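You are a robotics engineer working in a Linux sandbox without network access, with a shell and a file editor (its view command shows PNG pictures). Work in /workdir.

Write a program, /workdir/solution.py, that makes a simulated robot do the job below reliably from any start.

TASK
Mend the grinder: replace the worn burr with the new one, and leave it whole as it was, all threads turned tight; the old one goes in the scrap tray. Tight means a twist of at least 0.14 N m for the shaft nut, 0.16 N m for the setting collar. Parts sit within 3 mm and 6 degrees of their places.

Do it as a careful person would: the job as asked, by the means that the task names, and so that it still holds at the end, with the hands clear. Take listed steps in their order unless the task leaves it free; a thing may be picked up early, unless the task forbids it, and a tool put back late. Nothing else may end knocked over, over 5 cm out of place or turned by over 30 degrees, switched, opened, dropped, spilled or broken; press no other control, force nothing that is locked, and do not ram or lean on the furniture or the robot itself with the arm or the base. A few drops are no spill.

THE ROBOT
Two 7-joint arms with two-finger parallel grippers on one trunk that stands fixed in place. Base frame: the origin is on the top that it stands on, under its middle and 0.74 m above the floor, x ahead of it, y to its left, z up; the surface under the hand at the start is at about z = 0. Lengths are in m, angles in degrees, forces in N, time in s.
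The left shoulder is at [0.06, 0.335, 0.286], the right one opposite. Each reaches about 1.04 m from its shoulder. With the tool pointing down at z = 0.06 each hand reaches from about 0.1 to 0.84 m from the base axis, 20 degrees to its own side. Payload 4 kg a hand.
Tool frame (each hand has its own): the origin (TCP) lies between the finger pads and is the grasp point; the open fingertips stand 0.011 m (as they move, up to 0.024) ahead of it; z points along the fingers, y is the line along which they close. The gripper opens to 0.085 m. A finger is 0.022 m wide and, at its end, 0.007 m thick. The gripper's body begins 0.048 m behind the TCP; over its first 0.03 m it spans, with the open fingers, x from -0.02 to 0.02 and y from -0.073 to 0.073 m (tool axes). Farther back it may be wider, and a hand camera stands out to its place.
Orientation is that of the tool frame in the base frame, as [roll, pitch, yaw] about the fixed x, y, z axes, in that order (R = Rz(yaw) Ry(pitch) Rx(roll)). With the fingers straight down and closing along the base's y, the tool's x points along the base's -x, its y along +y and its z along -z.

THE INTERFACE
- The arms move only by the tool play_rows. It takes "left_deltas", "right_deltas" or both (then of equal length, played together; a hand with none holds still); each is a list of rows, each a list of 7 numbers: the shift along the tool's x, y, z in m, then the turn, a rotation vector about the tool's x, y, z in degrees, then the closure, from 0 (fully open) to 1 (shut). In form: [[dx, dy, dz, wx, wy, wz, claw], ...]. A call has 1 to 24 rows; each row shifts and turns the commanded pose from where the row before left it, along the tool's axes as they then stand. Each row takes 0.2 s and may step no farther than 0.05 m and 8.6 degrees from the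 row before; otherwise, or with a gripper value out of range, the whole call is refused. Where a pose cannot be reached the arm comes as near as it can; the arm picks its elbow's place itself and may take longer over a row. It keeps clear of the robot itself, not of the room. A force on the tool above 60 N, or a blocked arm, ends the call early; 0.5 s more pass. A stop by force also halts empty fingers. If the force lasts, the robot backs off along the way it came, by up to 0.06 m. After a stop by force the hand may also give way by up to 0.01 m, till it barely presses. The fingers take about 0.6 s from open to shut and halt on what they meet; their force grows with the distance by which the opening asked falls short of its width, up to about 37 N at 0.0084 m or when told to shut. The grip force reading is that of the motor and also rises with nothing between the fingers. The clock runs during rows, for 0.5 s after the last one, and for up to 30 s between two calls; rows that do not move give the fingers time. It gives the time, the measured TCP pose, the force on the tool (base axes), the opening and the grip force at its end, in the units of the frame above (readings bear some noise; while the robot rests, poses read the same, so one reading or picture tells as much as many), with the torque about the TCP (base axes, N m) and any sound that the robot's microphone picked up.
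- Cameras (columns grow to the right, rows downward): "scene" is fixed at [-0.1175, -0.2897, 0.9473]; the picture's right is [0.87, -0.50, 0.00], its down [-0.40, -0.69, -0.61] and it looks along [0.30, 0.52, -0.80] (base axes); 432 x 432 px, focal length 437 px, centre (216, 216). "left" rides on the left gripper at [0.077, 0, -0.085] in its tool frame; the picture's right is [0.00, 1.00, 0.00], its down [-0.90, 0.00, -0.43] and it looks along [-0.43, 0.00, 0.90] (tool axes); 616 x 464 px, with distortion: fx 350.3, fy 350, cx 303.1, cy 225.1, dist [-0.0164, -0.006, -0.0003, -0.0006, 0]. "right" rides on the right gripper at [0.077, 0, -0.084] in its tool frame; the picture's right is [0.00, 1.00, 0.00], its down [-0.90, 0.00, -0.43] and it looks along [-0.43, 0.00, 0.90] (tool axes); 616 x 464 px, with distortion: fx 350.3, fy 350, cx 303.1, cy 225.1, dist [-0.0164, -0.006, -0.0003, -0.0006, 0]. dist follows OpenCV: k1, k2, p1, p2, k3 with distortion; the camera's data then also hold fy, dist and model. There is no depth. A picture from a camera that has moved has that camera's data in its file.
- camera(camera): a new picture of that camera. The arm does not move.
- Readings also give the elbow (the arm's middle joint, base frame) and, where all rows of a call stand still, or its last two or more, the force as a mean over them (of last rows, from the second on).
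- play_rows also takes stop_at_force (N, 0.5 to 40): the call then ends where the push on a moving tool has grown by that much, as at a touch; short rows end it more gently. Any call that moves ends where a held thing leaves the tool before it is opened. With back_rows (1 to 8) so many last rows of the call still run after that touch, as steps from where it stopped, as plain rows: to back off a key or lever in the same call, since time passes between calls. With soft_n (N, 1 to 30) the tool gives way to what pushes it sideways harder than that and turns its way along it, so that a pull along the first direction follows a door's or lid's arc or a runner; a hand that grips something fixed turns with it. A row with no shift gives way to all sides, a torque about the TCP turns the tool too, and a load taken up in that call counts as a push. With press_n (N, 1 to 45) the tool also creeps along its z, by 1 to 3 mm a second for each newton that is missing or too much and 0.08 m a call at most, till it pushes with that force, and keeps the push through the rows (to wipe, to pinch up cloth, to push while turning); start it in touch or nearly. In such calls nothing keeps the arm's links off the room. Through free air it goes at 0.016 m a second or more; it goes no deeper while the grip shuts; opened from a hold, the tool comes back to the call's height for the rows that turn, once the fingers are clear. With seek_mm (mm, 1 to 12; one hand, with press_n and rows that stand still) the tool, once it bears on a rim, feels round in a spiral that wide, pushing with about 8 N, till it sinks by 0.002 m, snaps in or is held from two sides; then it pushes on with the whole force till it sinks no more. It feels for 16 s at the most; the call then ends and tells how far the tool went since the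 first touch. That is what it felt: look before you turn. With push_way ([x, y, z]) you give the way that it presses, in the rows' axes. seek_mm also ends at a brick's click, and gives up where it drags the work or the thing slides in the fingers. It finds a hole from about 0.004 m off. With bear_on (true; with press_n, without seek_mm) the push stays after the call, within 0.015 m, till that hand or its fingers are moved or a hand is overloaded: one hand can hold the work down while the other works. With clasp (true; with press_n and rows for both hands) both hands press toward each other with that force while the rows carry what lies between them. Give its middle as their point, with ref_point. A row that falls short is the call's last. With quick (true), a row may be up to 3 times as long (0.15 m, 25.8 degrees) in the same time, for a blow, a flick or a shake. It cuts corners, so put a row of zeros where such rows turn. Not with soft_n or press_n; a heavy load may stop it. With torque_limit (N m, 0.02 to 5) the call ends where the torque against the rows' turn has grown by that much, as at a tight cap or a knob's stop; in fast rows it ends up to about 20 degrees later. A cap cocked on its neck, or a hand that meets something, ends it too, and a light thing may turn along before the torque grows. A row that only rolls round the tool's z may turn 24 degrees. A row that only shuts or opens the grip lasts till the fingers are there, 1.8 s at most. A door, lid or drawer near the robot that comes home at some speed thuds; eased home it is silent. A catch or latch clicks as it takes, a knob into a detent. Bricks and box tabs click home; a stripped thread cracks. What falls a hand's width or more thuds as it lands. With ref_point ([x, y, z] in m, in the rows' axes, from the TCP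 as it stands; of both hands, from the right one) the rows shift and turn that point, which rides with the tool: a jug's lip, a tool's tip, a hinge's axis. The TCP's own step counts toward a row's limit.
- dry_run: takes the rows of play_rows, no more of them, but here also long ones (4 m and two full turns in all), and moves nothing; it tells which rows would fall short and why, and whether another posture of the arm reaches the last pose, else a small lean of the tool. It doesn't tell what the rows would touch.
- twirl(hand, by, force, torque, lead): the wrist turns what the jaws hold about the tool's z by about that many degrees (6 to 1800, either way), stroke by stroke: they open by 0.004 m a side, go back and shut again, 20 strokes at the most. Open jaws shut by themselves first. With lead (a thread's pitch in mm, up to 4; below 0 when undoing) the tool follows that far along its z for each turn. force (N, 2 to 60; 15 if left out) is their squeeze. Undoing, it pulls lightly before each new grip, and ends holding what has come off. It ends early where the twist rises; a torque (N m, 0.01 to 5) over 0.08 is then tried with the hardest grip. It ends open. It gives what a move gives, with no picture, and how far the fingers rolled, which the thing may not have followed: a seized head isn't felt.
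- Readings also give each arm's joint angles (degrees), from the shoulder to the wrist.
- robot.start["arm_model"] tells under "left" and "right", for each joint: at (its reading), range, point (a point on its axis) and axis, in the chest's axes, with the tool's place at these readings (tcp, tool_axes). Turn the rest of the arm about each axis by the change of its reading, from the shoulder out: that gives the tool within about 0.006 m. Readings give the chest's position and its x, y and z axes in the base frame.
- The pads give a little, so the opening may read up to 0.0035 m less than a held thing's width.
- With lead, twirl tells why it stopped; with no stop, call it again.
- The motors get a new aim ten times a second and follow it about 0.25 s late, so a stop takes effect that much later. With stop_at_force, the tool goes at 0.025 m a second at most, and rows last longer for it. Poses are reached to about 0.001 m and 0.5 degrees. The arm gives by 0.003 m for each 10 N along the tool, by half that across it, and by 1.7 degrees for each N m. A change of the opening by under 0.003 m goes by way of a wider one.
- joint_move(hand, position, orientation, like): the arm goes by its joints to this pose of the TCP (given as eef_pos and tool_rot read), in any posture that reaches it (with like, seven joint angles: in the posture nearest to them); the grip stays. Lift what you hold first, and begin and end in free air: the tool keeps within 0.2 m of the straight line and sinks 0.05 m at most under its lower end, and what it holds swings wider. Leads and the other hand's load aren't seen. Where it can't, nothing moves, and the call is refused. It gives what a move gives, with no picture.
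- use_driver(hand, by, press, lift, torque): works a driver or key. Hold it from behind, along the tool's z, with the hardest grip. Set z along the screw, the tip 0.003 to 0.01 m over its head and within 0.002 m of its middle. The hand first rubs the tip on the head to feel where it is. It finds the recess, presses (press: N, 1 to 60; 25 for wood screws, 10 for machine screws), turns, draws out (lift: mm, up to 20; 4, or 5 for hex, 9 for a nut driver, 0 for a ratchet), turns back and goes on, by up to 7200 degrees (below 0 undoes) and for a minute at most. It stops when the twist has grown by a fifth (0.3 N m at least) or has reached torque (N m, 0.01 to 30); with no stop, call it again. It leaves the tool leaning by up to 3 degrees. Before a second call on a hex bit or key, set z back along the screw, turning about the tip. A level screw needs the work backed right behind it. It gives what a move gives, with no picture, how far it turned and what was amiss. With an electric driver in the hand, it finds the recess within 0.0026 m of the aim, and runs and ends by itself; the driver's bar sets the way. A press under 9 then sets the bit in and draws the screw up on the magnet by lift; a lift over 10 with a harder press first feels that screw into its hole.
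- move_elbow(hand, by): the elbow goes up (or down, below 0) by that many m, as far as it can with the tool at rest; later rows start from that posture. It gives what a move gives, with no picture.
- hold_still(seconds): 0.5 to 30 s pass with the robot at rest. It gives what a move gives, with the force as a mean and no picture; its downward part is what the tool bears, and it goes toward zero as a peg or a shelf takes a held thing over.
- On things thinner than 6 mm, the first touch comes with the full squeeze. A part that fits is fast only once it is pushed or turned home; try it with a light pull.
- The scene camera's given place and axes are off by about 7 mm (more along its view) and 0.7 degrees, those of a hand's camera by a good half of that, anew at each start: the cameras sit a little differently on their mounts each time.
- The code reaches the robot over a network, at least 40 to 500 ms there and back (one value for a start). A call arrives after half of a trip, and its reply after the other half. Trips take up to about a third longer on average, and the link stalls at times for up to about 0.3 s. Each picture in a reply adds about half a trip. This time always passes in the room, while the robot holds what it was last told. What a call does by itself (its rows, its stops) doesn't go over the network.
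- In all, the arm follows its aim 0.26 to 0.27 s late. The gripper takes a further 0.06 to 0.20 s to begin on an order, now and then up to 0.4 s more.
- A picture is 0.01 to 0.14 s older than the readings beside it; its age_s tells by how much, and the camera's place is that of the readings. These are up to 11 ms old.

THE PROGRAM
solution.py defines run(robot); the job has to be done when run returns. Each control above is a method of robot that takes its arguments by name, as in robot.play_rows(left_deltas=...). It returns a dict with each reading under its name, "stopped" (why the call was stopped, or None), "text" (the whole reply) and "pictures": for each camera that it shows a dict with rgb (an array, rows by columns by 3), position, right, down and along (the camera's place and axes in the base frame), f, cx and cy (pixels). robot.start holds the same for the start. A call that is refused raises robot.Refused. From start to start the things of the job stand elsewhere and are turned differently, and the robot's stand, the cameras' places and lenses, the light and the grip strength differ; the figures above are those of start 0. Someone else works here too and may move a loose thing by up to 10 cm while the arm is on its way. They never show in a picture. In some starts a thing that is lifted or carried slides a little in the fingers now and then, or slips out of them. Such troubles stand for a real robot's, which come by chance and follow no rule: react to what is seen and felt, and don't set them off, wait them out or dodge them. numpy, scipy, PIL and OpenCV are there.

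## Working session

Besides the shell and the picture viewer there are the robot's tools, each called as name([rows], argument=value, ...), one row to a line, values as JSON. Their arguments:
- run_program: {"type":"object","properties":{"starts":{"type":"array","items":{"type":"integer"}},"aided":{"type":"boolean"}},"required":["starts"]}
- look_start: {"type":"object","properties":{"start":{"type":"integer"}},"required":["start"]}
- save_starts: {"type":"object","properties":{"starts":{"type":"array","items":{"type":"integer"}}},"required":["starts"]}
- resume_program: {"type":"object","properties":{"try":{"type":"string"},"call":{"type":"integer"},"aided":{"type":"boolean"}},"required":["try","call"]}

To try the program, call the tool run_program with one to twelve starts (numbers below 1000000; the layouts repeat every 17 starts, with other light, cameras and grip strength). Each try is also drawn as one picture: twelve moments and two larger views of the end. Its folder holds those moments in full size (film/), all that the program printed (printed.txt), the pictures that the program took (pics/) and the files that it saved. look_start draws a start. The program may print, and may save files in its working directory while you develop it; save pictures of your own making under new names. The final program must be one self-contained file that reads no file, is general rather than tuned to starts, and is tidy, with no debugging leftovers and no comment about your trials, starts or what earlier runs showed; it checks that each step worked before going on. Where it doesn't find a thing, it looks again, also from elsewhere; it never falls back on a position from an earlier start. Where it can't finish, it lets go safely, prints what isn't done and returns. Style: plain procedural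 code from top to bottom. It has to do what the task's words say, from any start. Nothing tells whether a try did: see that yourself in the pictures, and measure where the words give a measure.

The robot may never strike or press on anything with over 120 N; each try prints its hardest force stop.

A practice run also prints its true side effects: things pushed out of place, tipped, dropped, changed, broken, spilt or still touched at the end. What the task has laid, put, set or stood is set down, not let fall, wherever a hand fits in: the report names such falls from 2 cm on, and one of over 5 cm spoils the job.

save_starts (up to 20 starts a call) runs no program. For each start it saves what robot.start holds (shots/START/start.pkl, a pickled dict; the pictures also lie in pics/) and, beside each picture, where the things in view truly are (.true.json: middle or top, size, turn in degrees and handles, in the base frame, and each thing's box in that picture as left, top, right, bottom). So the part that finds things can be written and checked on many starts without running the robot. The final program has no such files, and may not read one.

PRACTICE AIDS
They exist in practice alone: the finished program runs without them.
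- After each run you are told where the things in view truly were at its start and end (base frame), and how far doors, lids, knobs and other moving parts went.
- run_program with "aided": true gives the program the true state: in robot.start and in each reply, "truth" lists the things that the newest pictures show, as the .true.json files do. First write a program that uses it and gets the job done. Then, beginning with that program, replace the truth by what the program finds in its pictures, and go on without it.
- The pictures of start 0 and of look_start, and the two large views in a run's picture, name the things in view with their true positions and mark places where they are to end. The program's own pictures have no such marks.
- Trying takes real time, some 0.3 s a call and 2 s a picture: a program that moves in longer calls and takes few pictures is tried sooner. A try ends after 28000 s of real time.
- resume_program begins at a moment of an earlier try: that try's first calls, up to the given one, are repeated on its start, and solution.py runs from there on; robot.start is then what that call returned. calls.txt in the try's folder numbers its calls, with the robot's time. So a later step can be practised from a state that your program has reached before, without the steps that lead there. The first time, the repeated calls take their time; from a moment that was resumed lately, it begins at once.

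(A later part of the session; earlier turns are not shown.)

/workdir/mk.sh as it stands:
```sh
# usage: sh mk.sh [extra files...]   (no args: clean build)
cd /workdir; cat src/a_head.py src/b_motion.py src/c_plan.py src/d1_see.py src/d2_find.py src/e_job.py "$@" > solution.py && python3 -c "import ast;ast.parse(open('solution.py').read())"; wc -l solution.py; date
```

```bash
cd /workdir; cat src/e_job.py
```

```text
# ---------------------------------------------------------------- gripping and carrying

def holds(thing):
    return abs(hand.reading["right_grip_width"] - thing.width) < 0.003


def held_upright():
    """Whether the part sits in the fingers as it must to go into the grinder."""
    return abs(hand.hold[1] - LEAN) < 6


def narrowest(thing):
    """The least opening that the fingers read on the part, whichever way round they have it."""
    return min(thing.width, thing.height) - 0.003


def check_hold():
    if hand.part and hand.reading["right_grip_width"] < narrowest(hand.part):
        hand.part, room.last = None, floor_under(hand.pose)
        raise Lost()


def go(*ends):
    """Move through free air; where the arm falls short of the way, try another."""
    for _ in range(3):
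        stopped = move(*ends)
        check_hold()
        ends = stopped == "fell short" and route_to(ends[-1])
        if not ends:
            break
    if stopped:
        raise Stuck(f"the hand was stopped on its way ({stopped})")


def feel_down(pose, force):
    """Go down to the pose or till a touch; returns how far over the pose the hand ends."""
    move(pose, stop_at_force=force)
    check_hold()
    return measured()[0][2] - pose[2]


def note_hold(thing, lie):
    """The fingers have the part, which lies so, and have drawn it to their middle."""
    place, axes = measured()
    up = axes.T @ turn_of(lie)[:, 2]
    hand.part, hand.hold = thing, (axes.T @ (lie[:3] - place) * [1, 0, 1], np.degrees(np.arctan2(-up[0], -up[2])))


def release(opening):
    hand.part = None
    set_opening(opening)


def grips(thing, lie, opening):
    """The poses at which the fingers can shut on a loose part, each after its cost and before the lie it then has.

    For a part that has fallen over, the best are those from which the hand can lean far enough to stand it up."""
    place, tree = floor_under(middle_of(thing, lie)), obstacles(thing.name)
    for yaw in lie[3] % 15 + np.arange(-195, 181, 15):
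        cosine = np.cos(np.radians(yaw - lie[3]))
        tilt = lie[4] * (-1 if cosine < 0 else 1)
        for tilt in {tilt, -tilt} if thing in (NUT, WORM) else [tilt]:
            taken = resting(thing, place, yaw, tilt)
            for lean in (LEAN, 20, 30, 0, -15, -30, -45, -60):
                hold = usual_hold(thing, (lean - tilt + 180) % 360 - 180)
                pose = np.array([*pose_for(hold, taken)[:4], lean])
                pose[2] = max(pose[2], place[2] + 0.0016 + dip(thing, lean))
                cost = abs(hold[1] - np.clip(hold[1], *LEANS)) / 200 + abs(lean - LEAN) / 600 + 0.1 * (hold[1] != LEAN)
                cost += abs(yaw - room.middle) / 1500 + (tilt % 180 > 0) * (1 - abs(cosine)) ** 0.5 / 2
                if clearance(pose[None], 2 * thing.radius - 0.004, tree)[0] > 0:
                    yield rate_pose(pose, opening, tree) + cost, pose, taken


def plan_grip(thing):
    """Open the fingers for a loose part, less wide where it lies close to something; the grip and the way to it."""
    for opening in (2 * thing.radius + GAP, 2 * thing.radius + GAP / 2):
        set_opening(opening)
        choice, way = first_route(grips(thing, room.loose[thing.name][1], opening), 40)
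        if way is not None:
            break
    return choice, way


def pick_up(thing, choice, way):
    """Go to a loose part, look at it if it stands, and grip it; returns whether the hand has it."""
    lie, opening = room.loose[thing.name][1], hand.reading["right_grip_width"]
    room.last = floor_under(middle_of(thing, lie))
    if way is not None:
        go(*way)
        if lie[4] == 0 and not confirm(thing):
            return False
        shift = np.array([*(room.loose[thing.name][1] - lie)[:2], 0, 0, 0])
        if np.linalg.norm(shift) > 0.008:
            return False
        pose = choice[1] + shift
        go(backed(pose, HOVER - 0.01))
        if feel_down(pose, 4) < 0.003 and not settle(pose):
            set_opening(0)
        width = hand.reading["right_grip_width"]
        if holds(thing) or (lie[4] != 0 and narrowest(thing) < width < 2 * thing.radius + 0.003):
            note_hold(thing, choice[2] + shift)
        else:
            release(opening)
        go(backed(pose, HOVER))
    del room.loose[thing.name]
    room.doubts = [] if hand.part else [*room.doubts, room.last]
    return hand.part is not None


def make_room(thing):
    """Stand the parts that hem this one in farther off."""
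    middle = middle_of(*room.loose[thing.name])
    for other, lie in list(room.loose.values()):
        if other not in (thing, WORN_BURR) and np.linalg.norm(middle_of(other, lie) - middle) < 0.09:
            choice, way = plan_grip(other)
            if way is not None and pick_up(other, choice, way):
                put_by(other)


def fetch(thing):
    """Take up a loose part by its sides; one that has fallen over is first stood up again."""
    for _ in range(12):
        if thing.name not in room.loose:
            search(thing)
        upright = room.loose[thing.name][1][4] == 0
        choice, way = plan_grip(thing)
        if way is None:
            make_room(thing)
            choice, way = plan_grip(thing)
        if pick_up(thing, choice, way):
            if upright:
                return
            park(thing)
            room.loose.pop(thing.name, None)
    raise Stuck(f"the {thing.name} could not be picked up")


def set_down(place, pose, allowance):
    """Lower the held part, at about that pose, till it rests on the floor there; let go and look where it is.

    Returns False, still holding it, if it meets something higher up than the allowance."""
    thing = hand.part
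    look_at_hold()
    lie = resting(thing, place, pose[3], pose[4] - hand.hold[1])
    pose = pose_for(hand.hold, lie)
    go(raised(pose, 0.04))
    if feel_down(raised(pose, -0.008), 3) > 0.008 + allowance:
        go(raised(hand.pose, HOVER))
        return False
    release(2 * thing.radius + GAP)
    go(backed(hand.pose, HOVER))
    room.loose[thing.name] = thing, resting(thing, place, pose[3])
    room.last, room.laid = place, turn_of(lie)[:, 2]
    confirm(thing)
    return True


def standing_poses(place, yaws):
    """The poses that have the held part at that place, as nearly upright as the hand can lean, each after its cost."""
    for lean in {np.clip(hand.hold[1], *LEANS), np.clip(hand.hold[1], LEANS[0] / 2, LEANS[1])}:
        for yaw in yaws:
            tilt = lean - hand.hold[1]
            yield abs(tilt) / 150, pose_for(hand.hold, resting(hand.part, place, yaw, tilt))


def next_grip_cost(pose, place):
    """The cost of the best grip on the held part once it is left there, standing or on its side."""
    thing, tilt = hand.part, pose[4] - hand.hold[1]
    lie = resting(thing, place, pose[3] + 180 * (tilt < 0), max(abs(tilt), thing.rests[1]) * (abs(tilt) > 35))
    return 3 * min([1, *(grip[0] for grip in grips(thing, lie, 2 * thing.radius + GAP))])


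def park(thing):
    """Stand the held part on a free spot of the mat; if it is held askew, on one where it can be gripped better."""
    tree, choices = obstacles(), []
    places = CHART[::10, ::10][room.free[::10, ::10] > thing.radius + 0.02]
    for place in places[(places[:, 0] > 0.08) & (places[:, 1] < room.grinder[1])]:
        space = tree.query(place + 0.01 * UP)[0] - thing.radius
        for cost, pose in standing_poses(place, room.middle + np.arange(-120, 91, 30)):
            cost += np.linalg.norm(place[:2] - room.grinder) / 3 + 2 * max(0.07 - space, 0)
            cost += abs(pose[3] - room.middle) / 500
            if space > 0.025 and within_reach(raised(pose, 0.25)[None]):
                choices.append((cost + rate_pose(pose, 2 * thing.radius + GAP, tree), pose, place))
    if not held_upright():
        choices.sort(key=lambda choice: choice[0])
        choices = [(cost + next_grip_cost(pose, place), pose, place) for cost, pose, place in choices[:200:4]]
    for allowance in (0.009, 0.009, HOVER):
        choice, way = first_route(choices)
        if way is None:
            break
        go(*way)
        if set_down(choice[2], choice[1], allowance):
            return
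        choices = [other for other in choices if np.linalg.norm(other[2] - choice[2]) > 0.09]
    raise Stuck(f"no room to stand the {thing.name}")


def scrap(thing):
    """Stand the held part in the scrap tray, looking for the tray just before."""
    for attempt in range(6):
        tree, choices = obstacles(), []
        for shift in grid([0, -0.02, 0.02], [0, -0.01, 0.01], [TRAY_FLOOR]):
            place = flat_turn(room.tray[2]) @ shift + [*room.tray[:2], 0]
            for cost, pose in standing_poses(place, np.arange(-150, 91, 15)):
                cost += 3 * np.linalg.norm(shift[:2]) + abs(pose[3] - room.middle) / 1500
                choices.append((rate_pose(pose, 2 * thing.radius + GAP, tree) + cost, pose, place))
        choice, way = first_route(choices)
        if way is None:
            raise Stuck("the hand can't get into the scrap tray")
        go(*way)
        before = room.tray
        find_tray()
        if np.linalg.norm(room.tray[:2] - before[:2]) < 0.01 and np.allclose(hand.pose, way[-1]):
            if set_down(choice[2], choice[1], 0.009 + 0.002 * attempt):
                return
    raise Stuck(f"the {thing.name} could not be stood in the scrap tray")


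# ---------------------------------------------------------------- working at the grinder

def on_shaft(thing, yaw, rise):
    return np.array([*room.grinder, thing.seat + rise, yaw, 0])


def work_pose(thing, yaw, rise=0.0, hold=None):
    return pose_for(hold or usual_hold(thing), on_shaft(thing, yaw, rise))


def work_opening(thing):
    return thing.width + (GAP if thing.width > 0.03 else GAP / 2)


def choose_strokes():
    """Find the yaws between which the hand can turn round the grinder's shaft."""
    tree, good = obstacles("grinder"), []
    for yaw in np.arange(-135, 31, 15):
        poses = [work_pose(thing, yaw) for thing in (NUT, COLLAR)]
        if rate_pose(poses[1], 0.085, tree) < 0.1 and reachable([raised(poses[0], 0.08), *poses]):
            good.append(yaw)
    spans = np.split(np.array(good), np.flatnonzero(np.diff(good) > 15) + 1)
    span = max(spans, key=len)
    if len(span) < 3:
        raise Stuck("the hand can't turn at the grinder")
    room.middle = (span[0] + span[-1]) / 2
    half = min((span[-1] - span[0]) / 2 - 3, 54)
    room.low, room.high = room.middle - half, room.middle + half


def reach_round(thing, yaw, rise=0.0):
    """Bring the open fingers round a part in the grinder."""
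    set_opening(work_opening(thing))
    pose = work_pose(thing, yaw, rise)
    travel(raised(pose, 0.163 - thing.seat - thing.tip))
    if feel_down(pose, 6) > 0.003 or settle(pose):
        raise Stuck(f"the fingers don't get round the {thing.name}")


def lift_out(thing, rise=0.0):
    """Lift a gripped part that lies loose in the grinder."""
    note_hold(thing, on_shaft(thing, 0, rise))
    clear = raised(hand.pose, CLEAR - thing.seat - rise)
    for _ in range(3):
        stopped = move(clear, stop_at_force=8)
        check_hold()
        if not stopped:
            return
    release(work_opening(thing))
    raise Stuck(f"the {thing.name} does not come off")


def arc(thing, end, rise, step=8.0):
    """The poses that turn the hand round the shaft to that yaw, ending at that rise."""
    start = hand.pose[3]
    first = hand.pose[2] - work_pose(thing, start)[2]
    shares = np.linspace(0, 1, int(abs(end - start) / step) + 2)[1:]
    return [work_pose(thing, start + (end - start) * k, first + (rise - first) * k) for k in shares]


def regrip(thing, yaw, rise):
    """Open, turn round the shaft to that yaw and shut on the part again."""
    poses = [hand.pose, *arc(thing, yaw, rise)]
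    poses += poses[-1:] * 2
    stopped = play(poses, [closure(thing.width + GAP / 2)] * (len(poses) - 1) + [1.0])
    if stopped or not holds(thing):
        raise Stuck(f"the fingers don't find the {thing.name}")


def note_axis():
    """Fingers shut on the fixed collar lie evenly about the shaft: each such grip tells where that is."""
    place, axes = measured()
    room.felt.append([*axes[:2, 1], axes[:2, 1] @ place[:2]])
    felt = np.array(room.felt)
    if len(felt) > 1:
        axis = np.linalg.lstsq(felt[:, :2], felt[:, 2], rcond=None)[0]
        room.shift, room.grinder = room.shift + [*(axis - room.grinder), 0], axis


def unscrew(thing, rise):
    """Turn a part off its thread, stroke by stroke; the fingers end shut on it. Returns how far it has risen."""
    reach_round(thing, room.low, rise)
    turned = 360 * min(rise / thing.pitch, thing.turns)
    while turned < 2 * 360 * thing.turns:
        regrip(thing, room.low, rise)
        if thing is COLLAR and len(room.felt) < 8:
            note_axis()
        turned += room.high - room.low
        rise = thing.pitch * min(turned / 360, thing.turns)
        if play(arc(thing, room.high, rise)):
            raise Stuck(f"the {thing.name} does not turn")
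        if thing is COLLAR and len(room.felt) < 8:
            note_axis()
        if turned > 360 * (thing.turns - 0.2):
            before = measured()[0][2]
            if not move(raised(hand.pose, 0.006), stop_at_force=4) and measured()[0][2] > before + 0.004:
                return rise + measured()[0][2] - before
            move(work_pose(thing, room.high, rise))
    raise Stuck(f"the {thing.name} does not come off its thread")


def take_off(thing, rise=0.0):
    if thing.pitch:
        rise = unscrew(thing, rise)
    else:
        reach_round(thing, room.middle, rise)
        set_opening(0)
        if not holds(thing):
            raise Stuck(f"the fingers don't find the {thing.name}")
    lift_out(thing, rise)


def lower_in(thing):
    """Lower the held part onto its seat or its thread's first turn, feeling for it where it catches."""
    rise = thing.pitch * thing.turns
    pose = work_pose(thing, room.middle, rise, hand.hold)
    settle(raised(pose, thing.entry))
    check_hold()
    for _ in range(4):
        if feel_down(raised(hand.pose, pose[2] - 0.004 - hand.pose[2]), 4) < 0.006:
            release(work_opening(thing))
            return True
        play([hand.pose] * 4, press_n=6, seek_mm=4, push_way=(-hand.axes[2]).tolist())
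    go(raised(hand.pose, pose[2] + CLEAR - thing.seat - rise - hand.pose[2]))
    return False


def put_by(thing):
    """Stand the held part on the mat, or the worn burr in the scrap tray, and see where it has come to rest."""
    (scrap if thing is WORN_BURR else park)(thing)
    if thing.name not in room.loose:
        search(thing)


def fit(thing):
    """Put the held part in; if it sits badly in the fingers or won't go, stand it down and grip it afresh."""
    for _ in range(5):
        if held_upright():
            travel(work_pose(thing, room.middle, CLEAR + 0.02 - thing.seat, hand.hold))
            look_at_hold()
            if held_upright() and lower_in(thing):
                return
        put_by(thing)
        fetch(thing)
    raise Stuck(f"the {thing.name} does not go into its place")


def screw_on(thing):
    """Turn a part down its thread till it is tight; returns whether it went all the way.

    Near the thread's end the strokes stop at the tight and at the snug twist in turn: fingers that slip short of
    the first still meet the second, and add a little with every stroke."""
    move(work_pose(thing, room.middle, thing.pitch * thing.turns))
    turned, twist, stops = 0.0, TIGHT, []
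    while stops.count(TIGHT) < 3 and stops.count(SNUG) < 7 and turned < 360 * (thing.turns + 4):
        rise = thing.pitch * max(thing.turns - turned / 360, 0)
        near = len(stops) > 0 or turned + room.high - room.low > 360 * (thing.turns - 0.3)
        twist = SNUG if near and twist == TIGHT else TIGHT
        sweep = min(room.high - room.low, 69 if near else 180)
        regrip(thing, room.low + sweep, rise)
        limit = float(np.clip(twist - hand.reading["right_torque"][2], 0.1, 0.4))
        sink = thing.pitch * sweep / 360 + (0.001 if turned < 360 else 0)
        if play(arc(thing, room.low, max(rise - sink, 0), 3.0 if near else 8.0), torque_limit=limit):
            stops.append(twist)
        turned += room.low + sweep - hand.pose[3]
    set_opening(thing.width + GAP / 2)
    return 360 * (thing.turns - 1) < turned < 360 * (thing.turns + 4)


def take_again(thing):
    """Take up a part that was lost or sits badly: from the grinder if it is seen there, else from the floor."""
    print(f"the {thing.name} is not where it should be; taking it up again")
    room.loose.pop(thing.name, None)
    set_opening(work_opening(thing))
    rise = rise_on_shaft(thing)
    if rise is None:
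        fetch(thing)
    else:
        take_off(thing, rise)


def take_apart(thing):
    put_by(thing)
    return thing is not WORN_BURR or in_tray(middle_of(*room.loose[thing.name]))


def put_together(thing):
    fit(thing)
    room.last = floor_under(hand.pose)
    return (not thing.pitch or screw_on(thing)) and rise_on_shaft(thing) == 0


def do_step(thing, take, finish):
    """Take a part and finish with it; where that goes wrong, take it up from wherever it is then."""
    room.doubts, setbacks = [], 0
    for attempt in range(8):
        try:
            if hand.part not in (None, thing):
                put_by(hand.part)
            if not hand.part:
                (take_again if attempt else take)(thing)
            if finish(thing):
                return
        except Lost:
            continue
        except Stuck:
            setbacks += 1
            if setbacks == 3:
                raise
    raise Stuck(f"the {thing.name} does not stay where it is put")


def let_go_safely():
    """Stand what the hand holds on the mat, or else lower it where it is; open the hand and draw back."""
    try:
        if hand.part:
            park(hand.part)
    except (Stuck, Lost, robot.Refused):
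        if hand.part:
            move(raised(hand.pose, 0.005 - hand.pose[2]), stop_at_force=3)
    release(min(hand.reading["right_grip_width"] + GAP / 2, 0.085))
    move(raised(hand.pose, max(0.25 - hand.pose[2], 0)))


def run(the_robot):
    global robot
    robot = the_robot
    hand.reading, hand.part, hand.claw, hand.pose = robot.start, None, 0.0, np.array([0, 0, 0, 180.0, 0])
    take_measured_pose()
    room.grinder, room.leaflet, room.tray, room.wall, room.laid = None, None, None, np.inf, UP
    room.loose, room.doubts, room.felt, room.mount, room.shift = {}, [], [], np.zeros(6), np.zeros(3)
    steps = [(thing, take_off, take_apart) for thing in (THROAT, COLLAR, RING, NUT, WORM, WORN_BURR)]
    steps += [(thing, fetch, put_together) for thing in (NEW_BURR, WORM, NUT, RING, COLLAR, THROAT)]
    try:
        stow_left_arm()
        survey()
        calibrate()
        while steps:
            do_step(*steps[0])
            steps.pop(0)
        go(raised(hand.pose, 0.08))
        print("the grinder is mended")
    except (Stuck, robot.Refused) as why:
        let_go_safely()
        print(f"stopped: {why}")
        print("not done: " + ", ".join(("put on the " if take is fetch else "take off the ") + thing.name
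                                       for thing, take, _ in steps))
```

```bash
cd /workdir; cat src/d1_see.py src/d2_find.py
```

```text
# ---------------------------------------------------------------- pictures of the right hand's camera

def view_of(picture):
    """A picture with its camera, its colours as [red over green, blue over green, brightness] and its edges."""
    view = SimpleNamespace(
        position=np.array(picture["position"]), axes=np.array([picture[way] for way in ("right", "down", "along")]).T,
        focal=np.array([picture["f"], picture["fy"]]), centre=np.array([picture["cx"], picture["cy"]]),
        dist=picture["dist"])
    light = np.log(cv2.GaussianBlur(picture["rgb"].astype(np.float32), (0, 0), 0.8) + 8)
    view.colour = np.dstack([light[..., 0] - light[..., 1], light[..., 2] - light[..., 1], light.max(2)])
    dx, dy = (cv2.Scharr(light, -1, *way) / 32 for way in ((1, 0), (0, 1)))
    strength = (dx * dx + dy * dy).sum(2)
    crest = strength / (cv2.dilate(strength, np.ones((3, 3), np.uint8)) + 1e-9)
    doubled = np.dstack([(dx * dx - dy * dy).sum(2), (2 * dx * dy).sum(2)])
    view.edges = cv2.GaussianBlur(doubled * (crest / (strength + 0.03 ** 2))[..., None], (0, 0), 0.6)
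    view.blurred = 2 * cv2.GaussianBlur(view.edges, (0, 0), 1.8)
    return view


def look():
    return view_of(robot.camera(camera="right")["pictures"]["right"])


def camera_of(view, mount=None):
    """The camera's place and axes, corrected by how it really sits on the hand."""
    mount = room.mount if mount is None else mount
    position = view.position + room.shift + view.axes @ mount[:3]
    return position, view.axes @ Rotation.from_rotvec(mount[3:]).as_matrix()


def project(view, points, mount=None):
    position, axes = camera_of(view, mount)
    local = (points - position) @ axes
    flat = local[..., :2] / np.maximum(local[..., 2:], 0.005)
    square = np.minimum((flat ** 2).sum(-1, keepdims=True), 2)
    k1, k2, p1, p2, k3 = view.dist
    scale = 1 + square * (k1 + square * (k2 + square * k3)) + 2 * flat @ [[p2], [p1]]
    return view.centre + view.focal * (flat * scale + square * [p2, p1])


def sample(image, pixels):
    """The image's values at the pixels; zero outside it."""
    spots = pixels.reshape(-1, 2).astype(np.float32)
    padded = np.resize(spots, (len(spots) // 1024 + 1, 1024, 2))
    values = cv2.remap(image, padded, None, cv2.INTER_LINEAR).reshape(-1, *image.shape[2:])
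    return values[:len(spots)].reshape(pixels.shape[:-1] + image.shape[2:])


def faces_of(thing):
    """The faces of a part's profile: the first corner, the run to the next and the outward normal, each as r, z."""
    corners = np.array(thing.profile)
    runs = np.diff(corners, axis=0)
    return list(zip(corners, runs, runs[:, ::-1] * [1, -1] / np.linalg.norm(runs, axis=1, keepdims=True)))


def round_axis(radius, height, angle):
    return np.stack(np.broadcast_arrays(radius * np.cos(angle), radius * np.sin(angle), height), -1)


def outline(thing, eyes):
    """The rims and flanks of a part as curves, and how well their points are seen, for eyes in its own axes."""
    out, up = np.hypot(eyes[:, :1], eyes[:, 1:2]), eyes[:, 2:]
    angles, shares = np.arange(32) * np.pi / 16, np.linspace(0.1, 0.9, 8)
    facing = [(outward * (out * np.cos(angles) - r) + upward * (up - z)) / np.hypot(out, up)
              for (r, z), _, (outward, upward) in faces_of(thing)]
    curves = [(r, z, angles, np.clip(3 * np.max(facing[max(k - 1, 0):k + 1], 0), 0, 1))
              for k, (r, z) in enumerate(thing.profile)]
    for (r, z), (widening, rise), _ in faces_of(thing):
        if rise > 0.005:
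            cosine = np.clip((r + widening * (up - z) / rise) / (out + 1e-9), -1, 1)
            curves += [(r + widening * shares, z + rise * shares, side * np.arccos(cosine),
                        out / np.hypot(out, up) * (np.abs(cosine) < 1)) for side in (-1, 1)]
    brim, level = max(thing.profile)
    for r, z, angle, seen in curves:
        share = (level - z) / (up - z)
        passing = np.hypot(r * np.cos(angle) * (1 - share) + out * share, r * np.sin(angle) * (1 - share))
        hidden = (share > 0) & (passing < 0.95 * brim) & (np.max(z) != thing.profile[-1][1] or up < 0)
        yield round_axis(r, z, angle + np.arctan2(eyes[:, 1:2], eyes[:, :1])), seen * ~hidden


def outline_score(view, thing, lies, blurred=False):
    """How well the picture's edges bear out the part in each of these lies, from 0 to 1."""
    turns, total, count = turn_of(lies), 0, 0
    for curve, seen in outline(thing, ((camera_of(view)[0] - lies[:, None, :3]) @ turns)[:, 0]):
        pixels = project(view, lies[:, None, :3] + curve @ turns.transpose(0, 2, 1))
        x, y = np.moveaxis(np.gradient(pixels, axis=1), -1, 0)
        edges = sample(view.blurred if blurred else view.edges, pixels)
        agreement = ((y * y - x * x) * edges[..., 0] - 2 * x * y * edges[..., 1]) / (x * x + y * y + 1e-9)
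        total, count = total + (agreement * seen).sum(1), count + seen.sum(1)
    return total / np.maximum(count, 1)


def hue_score(view, thing, lies):
    """The share of the part's upturned faces, in each of these lies, on which its own colour is seen."""
    turns, total, count = turn_of(lies), 0, 0
    colour, angles = has_hue(view, thing.hue), np.arange(16) * np.pi / 8
    for corner, run, normal in faces_of(thing):
        upturned = turns[:, 2] @ round_axis(*normal, angles).T > 0.65
        for share in (0.3, 0.7) if upturned.any() else ():
            points = lies[:, None, :3] + round_axis(*corner + share * run, angles) @ turns.transpose(0, 2, 1)
            total, count = total + (sample(colour, project(view, points)) * upturned).sum(1), count + upturned.sum(1)
    return total / np.maximum(count, 1)


def lie_score(view, thing, lies, blurred=False):
    return outline_score(view, thing, lies, blurred) * np.minimum(0.3 + hue_score(view, thing, lies), 1)


def best_lie(views, thing, guess, spread, penalty=np.zeros(5)):
    """The lie within that spread of the guess that the views bear out best, and its score.

    It tries lies at random, then ever closer about the best ones. The penalty is per unit of change."""
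    random, spread = np.random.default_rng(0), np.array(spread)
    fine = np.minimum(spread, [0.002, 0.002, 0.002, 10, 6])
    changes, count = np.zeros((1, 5)), int(np.clip(8 * np.prod(spread[fine > 0] / fine[fine > 0]), 400, 20000))
    for stage, reach in enumerate([spread, fine, fine / 2, fine / 4, fine / 10]):
        changes = np.resize(changes, (count, 5)) + random.uniform(-1, 1, (count, 5)) * reach
        lies = guess + changes.clip(-spread, spread)
        lies[:, :3] = guess[:3] + (lies[:, :3] - guess[:3]) @ flat_turn(guess[3]).T
        lies[:, :3] += (turn_of(guess)[:, 2] - turn_of(lies)[:, :, 2]) * thing.height / 2
        scores = np.mean([lie_score(view, thing, lies, stage == 0) for view in views], 0)
        order = np.argsort(np.abs(changes) @ penalty - scores)
        changes, count = changes[order[:30 // (stage + 1)]], 900 // (stage + 1)
    return lies[order[0]], scores[order[0]]


def fit_mount():
    """From the sightings of the shaft's end, work out how the camera sits and where the shaft is.

    Returns the worst misfit in pixels."""
    def misfit(unknown):
        top = np.array([*unknown[6:], NUT.seat + NUT.height])
        errors = [(project(view, top, unknown[:6]) - pixel) / 0.5 for view, pixel, _ in room.sightings]
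        return np.concatenate([*errors, unknown[:3] / 0.004, unknown[3:6] / np.radians(0.3)])

    best = least_squares(misfit, np.array([*room.mount, *room.grinder]), loss="soft_l1", x_scale=0.001)
    room.mount, room.grinder = best.x[:6], best.x[6:]
    return np.abs(best.fun[:-6]).max() * 0.5


# ---------------------------------------------------------------- finding things

def has_hue(view, hue):
    """Which pixels have this colour, judged against the mat's, so that the light's own colour doesn't matter."""
    red, blue = np.moveaxis(view.colour[..., :2] - room.mat, -1, 0)
    masks = {"mat": (np.abs(red - blue) < 0.09) & (np.abs(red + blue) < 0.09),
             "grey": (red - blue > 0.09) & (red < 0.3) & (blue > -0.4),
             "yellow": (blue < -0.6) & (red < 0.52),
             "rust": (blue < -0.4) & (red > 0.42),
             "red": (blue > -0.4) & (red > 0.5)}
    return masks[hue].astype(np.float32)


def hue_chart(view, hue, height):
    """Where the view sees that colour through the chart's points, lifted to that height."""
    return sample(has_hue(view, hue), project(view, CHART + height * UP))


def mat_chart(views, height=0.0):
    return np.max([hue_chart(view, "mat", height) for view in views], 0) > 0.9


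def mean_within(chart, inner, outer):
    """For each cell, the chart's mean between these distances from it."""
    span = np.arange(-round(outer / CELL), round(outer / CELL) + 1) * CELL
    distance = np.hypot(span, span[:, None])
    ring = ((distance >= inner) & (distance <= outer)).astype(np.float32)
    return cv2.filter2D(chart, -1, ring / ring.sum())


def depth_within(chart):
    return cv2.distanceTransform(chart.astype(np.uint8), cv2.DIST_L2, 5) * CELL


def best_box(layers, yaws):
    """The x, y and yaw at which boxes best cover their charts, and the sum of the charts' means over them.

    A layer is a chart and a box: its middle's offset and its size."""
    best = -np.inf, None
    span = np.arange(-0.3, 0.3 + CELL / 2, CELL)
    offsets = grid(span, span).reshape(len(span), len(span), 2)
    for yaw in yaws:
        local, total = offsets @ flat_turn(yaw)[:2, :2], 0
        for chart, middle, size in layers:
            box = (np.abs(local - middle) < np.array(size) / 2).all(-1).astype(np.float32)
            total = total + cv2.filter2D(chart.astype(np.float32), -1, box / box.sum(), borderType=cv2.BORDER_CONSTANT)
        if total.max() > best[0]:
            best = total.max(), np.array([*CHART.reshape(-1, 3)[total.argmax(), :2], yaw])
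    return best[1], best[0]


def sight_shaft(view, guess):
    """The view, the pixel of the nut on the shaft's end and a score, in a list that is empty if it isn't seen there."""
    lie, score = best_lie([view], GRINDER, np.array([*guess[:2], 0, 0, 0]), [0.014, 0.014, 0, 0, 0])
    seen = score > 0.2 and hue_score(view, NUT, raised(lie, NUT.seat)[None])[0] > 0.5
    return [(view, project(view, lie[:3] + (NUT.seat + NUT.height) * UP), score)] if seen else []


def spot_grinder(views):
    """Of the small yellow spots, the one that most views bear out as the shaft's nut: its place and sightings."""
    best = 0, None, []
    for view in views:
        yellow = hue_chart(view, "yellow", NUT.seat + NUT.height) > 0.5
        _, _, stats, middles = cv2.connectedComponentsWithStats(yellow.astype(np.uint8))
        for area, (column, row) in zip(stats[:, cv2.CC_STAT_AREA] * CELL ** 2, middles):
            if 0.0001 < area < 0.0008:
                place = CHART[round(row), round(column), :2]
                sightings = [sighting for other in views for sighting in sight_shaft(other, place)]
                total = sum(score for _, _, score in sightings)
                if len(sightings) > 1 and total > best[0]:
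                    best = total, place, sightings
    return best[1:]


def spot_tray(views):
    """The yellow box through which no view sees the mat, or None."""
    heights = (0, TRAY_SIZE[2])
    yellow = np.max([np.min([hue_chart(view, "yellow", z) for z in heights], 0) for view in views], 0)
    chart = np.where(np.max([mat_chart(views, z) for z in heights], 0), -1, yellow)
    tray, score = best_box([(chart, [0, 0], TRAY_SIZE[:2])], np.arange(-90, 90, 3))
    return tray if score > 0.4 else None


def spot_leaflet(mat):
    """The large box with no mat under it, and mat along its front and its right end, or None."""
    depth, width = LEAFLET_SIZE[:2]
    layers = [(~mat, [depth / 2, 0], [depth, width]),
              (~mat, [0.01, 0], [0.02, width]), (~mat, [depth / 2, 0.01 - width / 2], [depth, 0.02]),
              (mat, [-0.01, 0], [0.02, width]), (mat, [depth / 2, -0.01 - width / 2], [depth, 0.02])]
    leaflet, score = best_box(layers, np.arange(-30, 30.1, 1.5))
    return leaflet if score > 4.3 else None


def in_tray(places):
    return (np.abs((places[..., :2] - room.tray[:2]) @ flat_turn(room.tray[2])[:2, :2]) < TRAY_SIZE[:2] / 2).all(-1)


def floor_under(places):
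    return places[..., :3] * [1, 1, 0] + TRAY_FLOOR * in_tray(places)[..., None] * UP


def doubt_of(places):
    """What a score counts less at these places, for the times that the part was sought there in vain."""
    return sum(0.1 * (np.linalg.norm(places[..., :2] - place[:2], axis=-1) < 0.025) for place in room.doubts)


def spot_part(thing, views, tilts):
    """The likeliest place on the floor of a loose part that rests at one of these tilts, or None."""
    likely, bare = False, False
    for view in views:
        colour, mat = (hue_chart(view, hue, thing.height) for hue in (thing.hue, "mat"))
        around = mean_within(colour, thing.radius + 0.008, thing.radius + 0.016)
        likely |= mean_within(colour, 0, thing.radius) > around + 0.25
        bare |= mean_within(mat, 0, thing.radius) > 0.8
    floor = depth_within(depth_within(room.free == 0) < 0.0225) > 0.03
    places = CHART[likely & ~bare & (floor | in_tray(CHART)) & (CHART[..., 1] < room.grinder[1] + 0.08)]
    places = floor_under(places[cKDTree(obstacles(thing.name).data[:, :2]).query(places[:, :2])[0] > 0.008])
    if len(places) == 0:
        return None
    shapes = np.array([resting(thing, np.zeros(3), heading, tilt)
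                       for tilt in tilts for heading in range(0, 360, 30 if 0 < tilt < 180 else 360)])
    lies = np.pad(places, ((0, 0), (0, 2))) + shapes[:, None]
    scores = [np.sort([lie_score(view, thing, some, True) for view in views], 0)[-3:].mean(0) for some in lies]
    scores = np.max(scores, 0) - doubt_of(places) - 0.15 * np.linalg.norm(places - room.last, axis=1)
    return places[scores.argmax()] if scores.max() > 0.05 else None


def shows_teeth(view, lie):
    """Whether the ring shows its 18 teeth, which run up to its top, as a ripple on the far side of its bore."""
    away = lie[:3] - camera_of(view)[0]
    angles, heights = np.radians(np.arange(-60, 61, 2)), np.linspace(0.021, 0.0275, 14)[:, None]
    wall = lie[:3] + round_axis(0.0115 + 0.19 * heights, heights, angles + np.arctan2(away[1], away[0]))
    shades = sample(view.colour, project(view, wall))[..., 2]
    window = np.hanning(len(angles))
    ripples = (shades - cv2.GaussianBlur(shades, (0, 0), 5, sigmaY=0.1)) @ (window * np.exp(18j * angles))
    return np.sqrt(np.mean(np.abs(ripples) ** 2)) / window.sum() > 0.007


# ---------------------------------------------------------------- looking

def look_round(lookouts):
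    """Go from one lookout to the next; after each, give all the views so far."""
    views = []
    set_opening(0.085)
    for pose in lookouts:
        way = route_to(pose)
        if way:
            go(*way)
            views.append(look())
            yield views


def survey():
    """Find the grinder, the scrap tray, the leaflet, the wall, the free part of the mat and the new burr."""
    go(np.array([min(hand.pose[0], 0.33), hand.pose[1], LOOKOUTS[0, 2], hand.pose[3], 0]))
    for views in look_round(LOOKOUTS):
        if len(views) < 5:
            continue
        patch = grid(np.arange(0.15, 0.4, 0.01), np.arange(-0.38, -0.1, 0.01), [0])
        colours = np.vstack([sample(view.colour, project(view, patch)) for view in views])
        room.mat = np.median(colours[colours[:, 2] > 0, :2], axis=0)
        room.grinder, room.sightings = spot_grinder(views)
        if room.grinder is None:
            continue
        fit_mount()
        mat = mat_chart(views)
        room.tray, room.leaflet = spot_tray(views), spot_leaflet(mat)
        room.wall = CHART[mat.sum(1) * CELL > 0.1, 0, 0].max()
        room.free = depth_within(cv2.medianBlur(mat.astype(np.uint8), 7))
        if room.tray is not None and room.leaflet is not None:
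            room.last = np.array([*room.grinder, 0])
            place = spot_part(NEW_BURR, views, [0])
            if place is not None:
                room.loose[NEW_BURR.name] = NEW_BURR, resting(NEW_BURR, place)
                return
    raise Stuck("the grinder, the new burr, the scrap tray and the leaflet are not all to be seen")


def calibrate():
    """Look at the shaft's end from near by and from three sides, which tells how the camera sits on the hand."""
    travel(work_pose(THROAT, -75, 0.14))
    choose_strokes()
    close = []
    for yaw, rise in ((-75, 0.14), (room.high, 0.06), (room.low, 0.045), (room.middle, 0.08), (room.high, 0.1)):
        if len(close) < 3:
            travel(work_pose(THROAT, yaw, rise))
            close += sight_shaft(look(), room.grinder)
    room.sightings += close
    if len(close) < 2 or fit_mount() > 4:
        raise Stuck("the views of the grinder's shaft don't agree")


def find_tray():
    """Look for the tray from where the hand is, and then from higher up."""
    tray = spot_tray([look()])
    for pose in LOOKOUTS[[1, 4, 2, 0]]:
        if tray is None:
            travel(pose)
            tray = spot_tray([look()])
    if tray is None:
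        raise Stuck("the scrap tray is nowhere to be seen")
    room.tray = tray


def confirm(thing):
    """Look whether a loose part stands about where noted; note it afresh if so, and else forget it."""
    lie, view = room.loose.pop(thing.name)[1], look()
    seen, score = best_lie([view], thing, lie, [0.012, 0.012, 0, 0, 0])
    needed = 0.2 if np.linalg.norm(seen[:2] - lie[:2]) < 0.003 else thing.plain
    if score > needed and (thing is not RING or shows_teeth(view, seen)):
        room.loose[thing.name] = thing, seen
    return thing.name in room.loose


def examine(thing, place):
    """Look closely at a place from three sides: how well the part is borne out there, and how it lies.

    The ring's outline is the same from both ends: standing, its teeth tell them apart; lying, how it was laid."""
    tree, views, yaws = obstacles(), [], np.arange(-180, 181, 20)
    poses = [*grid(place[:1], place[1:2], [0.075, 0.15], yaws, [LEAN]),
             *(backed(pose, 0.12) for pose in grid(*place[:, None], yaws, [-30, 30]))]
    choices = [(rate_pose(pose, 0.085, tree) + pose[2] + abs(pose[3] - room.middle) / 1500 + 0.15 * (pose[4] != LEAN),
                pose) for pose in poses if in_sight(pose, place, tree)]
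    for _ in range(3):
        choice, way = first_route(choices, 10)
        if way is None:
            break
        go(*way)
        views.append(look())
        choices = [other for other in choices if abs(other[1][3] - choice[1][3]) > 50]
    if not views:
        return 0, None
    fits = [best_lie(views, thing, resting(thing, place, 0, tilt), [0.014, 0.014, 0, 180 * (tilt % 180 > 0), 0])
            for tilt in thing.rests]
    askew, score = best_lie(views, thing, raised(fits[0][0], 0.004), [0.008, 0.008, 0.006, 180, 30])
    lie, score = max([*fits, (askew, score - 0.12)], key=lambda fit: fit[1])
    if thing is RING and lie[4] == 0 and np.mean([shows_teeth(view, lie) for view in views]) < 0.5:
        lie = resting(thing, lie, 0, 180)
    if thing is RING and lie[4] == 90 and turn_of(lie)[:, 2] @ room.laid < -0.3:
        lie = resting(thing, floor_under(middle_of(thing, lie)), lie[3] + 180, 90)
    return score * (0.7 if len(views) == 1 else 1) - doubt_of(place), lie


def search(thing):
    """Find a part that has fallen or been moved: first about where it was last, then all over the table.

    The longer no plain sighting turns up, the fainter a one will do."""
    go(raised(hand.pose, max(0.12 - hand.pose[2], 0)))
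    near = grid(room.last[:1], room.last[1:2], [0.27], room.middle + np.array([0, -90, 90]), [0])
    best = 0.2, None
    for views in look_round([*near, *LOOKOUTS[[2, 3, 5, 6, 7, 1, 4, 0]]]):
        place = spot_part(thing, views, thing.rests)
        if place is not None:
            best = max(best, examine(thing, place), key=lambda found: found[0])
            if best[1] is not None and best[0] > thing.plain - 0.015 * len(views):
                break
            room.doubts.append(place)
    if best[1] is None:
        raise Stuck(f"the {thing.name} is nowhere to be seen, or not to be got at")
    room.loose[thing.name], room.last = (thing, best[1]), floor_under(middle_of(thing, best[1]))


def look_at_hold():
    """Look whether the held part has slid or tilted between the pads, and note how it sits now."""
    view, (place, axes) = look(), measured()
    guess = np.array([*(place + axes @ hand.hold[0]), hand.pose[3], hand.pose[4] - hand.hold[1]])
    lie, score = best_lie([view], hand.part, guess, [0.006, 0.0006, 0.014, 0, 24], [15, 0, 4, 0, 0.004])
    if score > 0.25 and best_lie([view], hand.part, guess, [0.001, 0.0006, 0.001, 0, 1])[1] < 0.7 * score:
        note_hold(hand.part, lie)


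def rise_on_shaft(thing):
    """How far over its seat the part is seen in the grinder: 0 if it is home, None if it isn't there."""
    radius, height = max(rim for rim in thing.profile if rim[1] > thing.height - 0.001)
    top_edge = SimpleNamespace(profile=[(radius + 0.0002, height), (radius - 0.0002, height)])
    shifts = grid([-0.0005, 0, 0.0005], [-0.0005, 0, 0.0005], np.arange(-0.002, 0.025, 0.0005), [0], [0])
    lies, rise = shifts + [*room.grinder, thing.seat, 0, 0], None
    for yaw in (room.middle, room.high, room.low):
        travel(work_pose(thing, yaw, 0.188 - thing.seat - thing.tip))
        view = look()
        scores = outline_score(view, top_edge, lies)
        if scores.max() > 0.27 and hue_score(view, thing, lies)[scores.argmax()] > 0.5:
            if scores[shifts[:, 2] < 0.0022].max() > 0.8 * scores.max():
                return 0
            rise = shifts[scores.argmax(), 2]
    return rise
```

```bash
cd /workdir; sh mk.sh; awk 'length>120' solution.py | wc -l; grep -n "print(" solution.py; cp solution.py old/solution_v6.py
```

```text
1299 solution.py
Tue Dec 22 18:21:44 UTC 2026
0
1224:    print(f"the {thing.name} is not where it should be; taking it up again")
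1294:        print("the grinder is mended")
1297:        print(f"stopped: {why}")
1298:        print("not done: " + ", ".join(("put on the " if take is fetch else "take off the ") + thing.name
```

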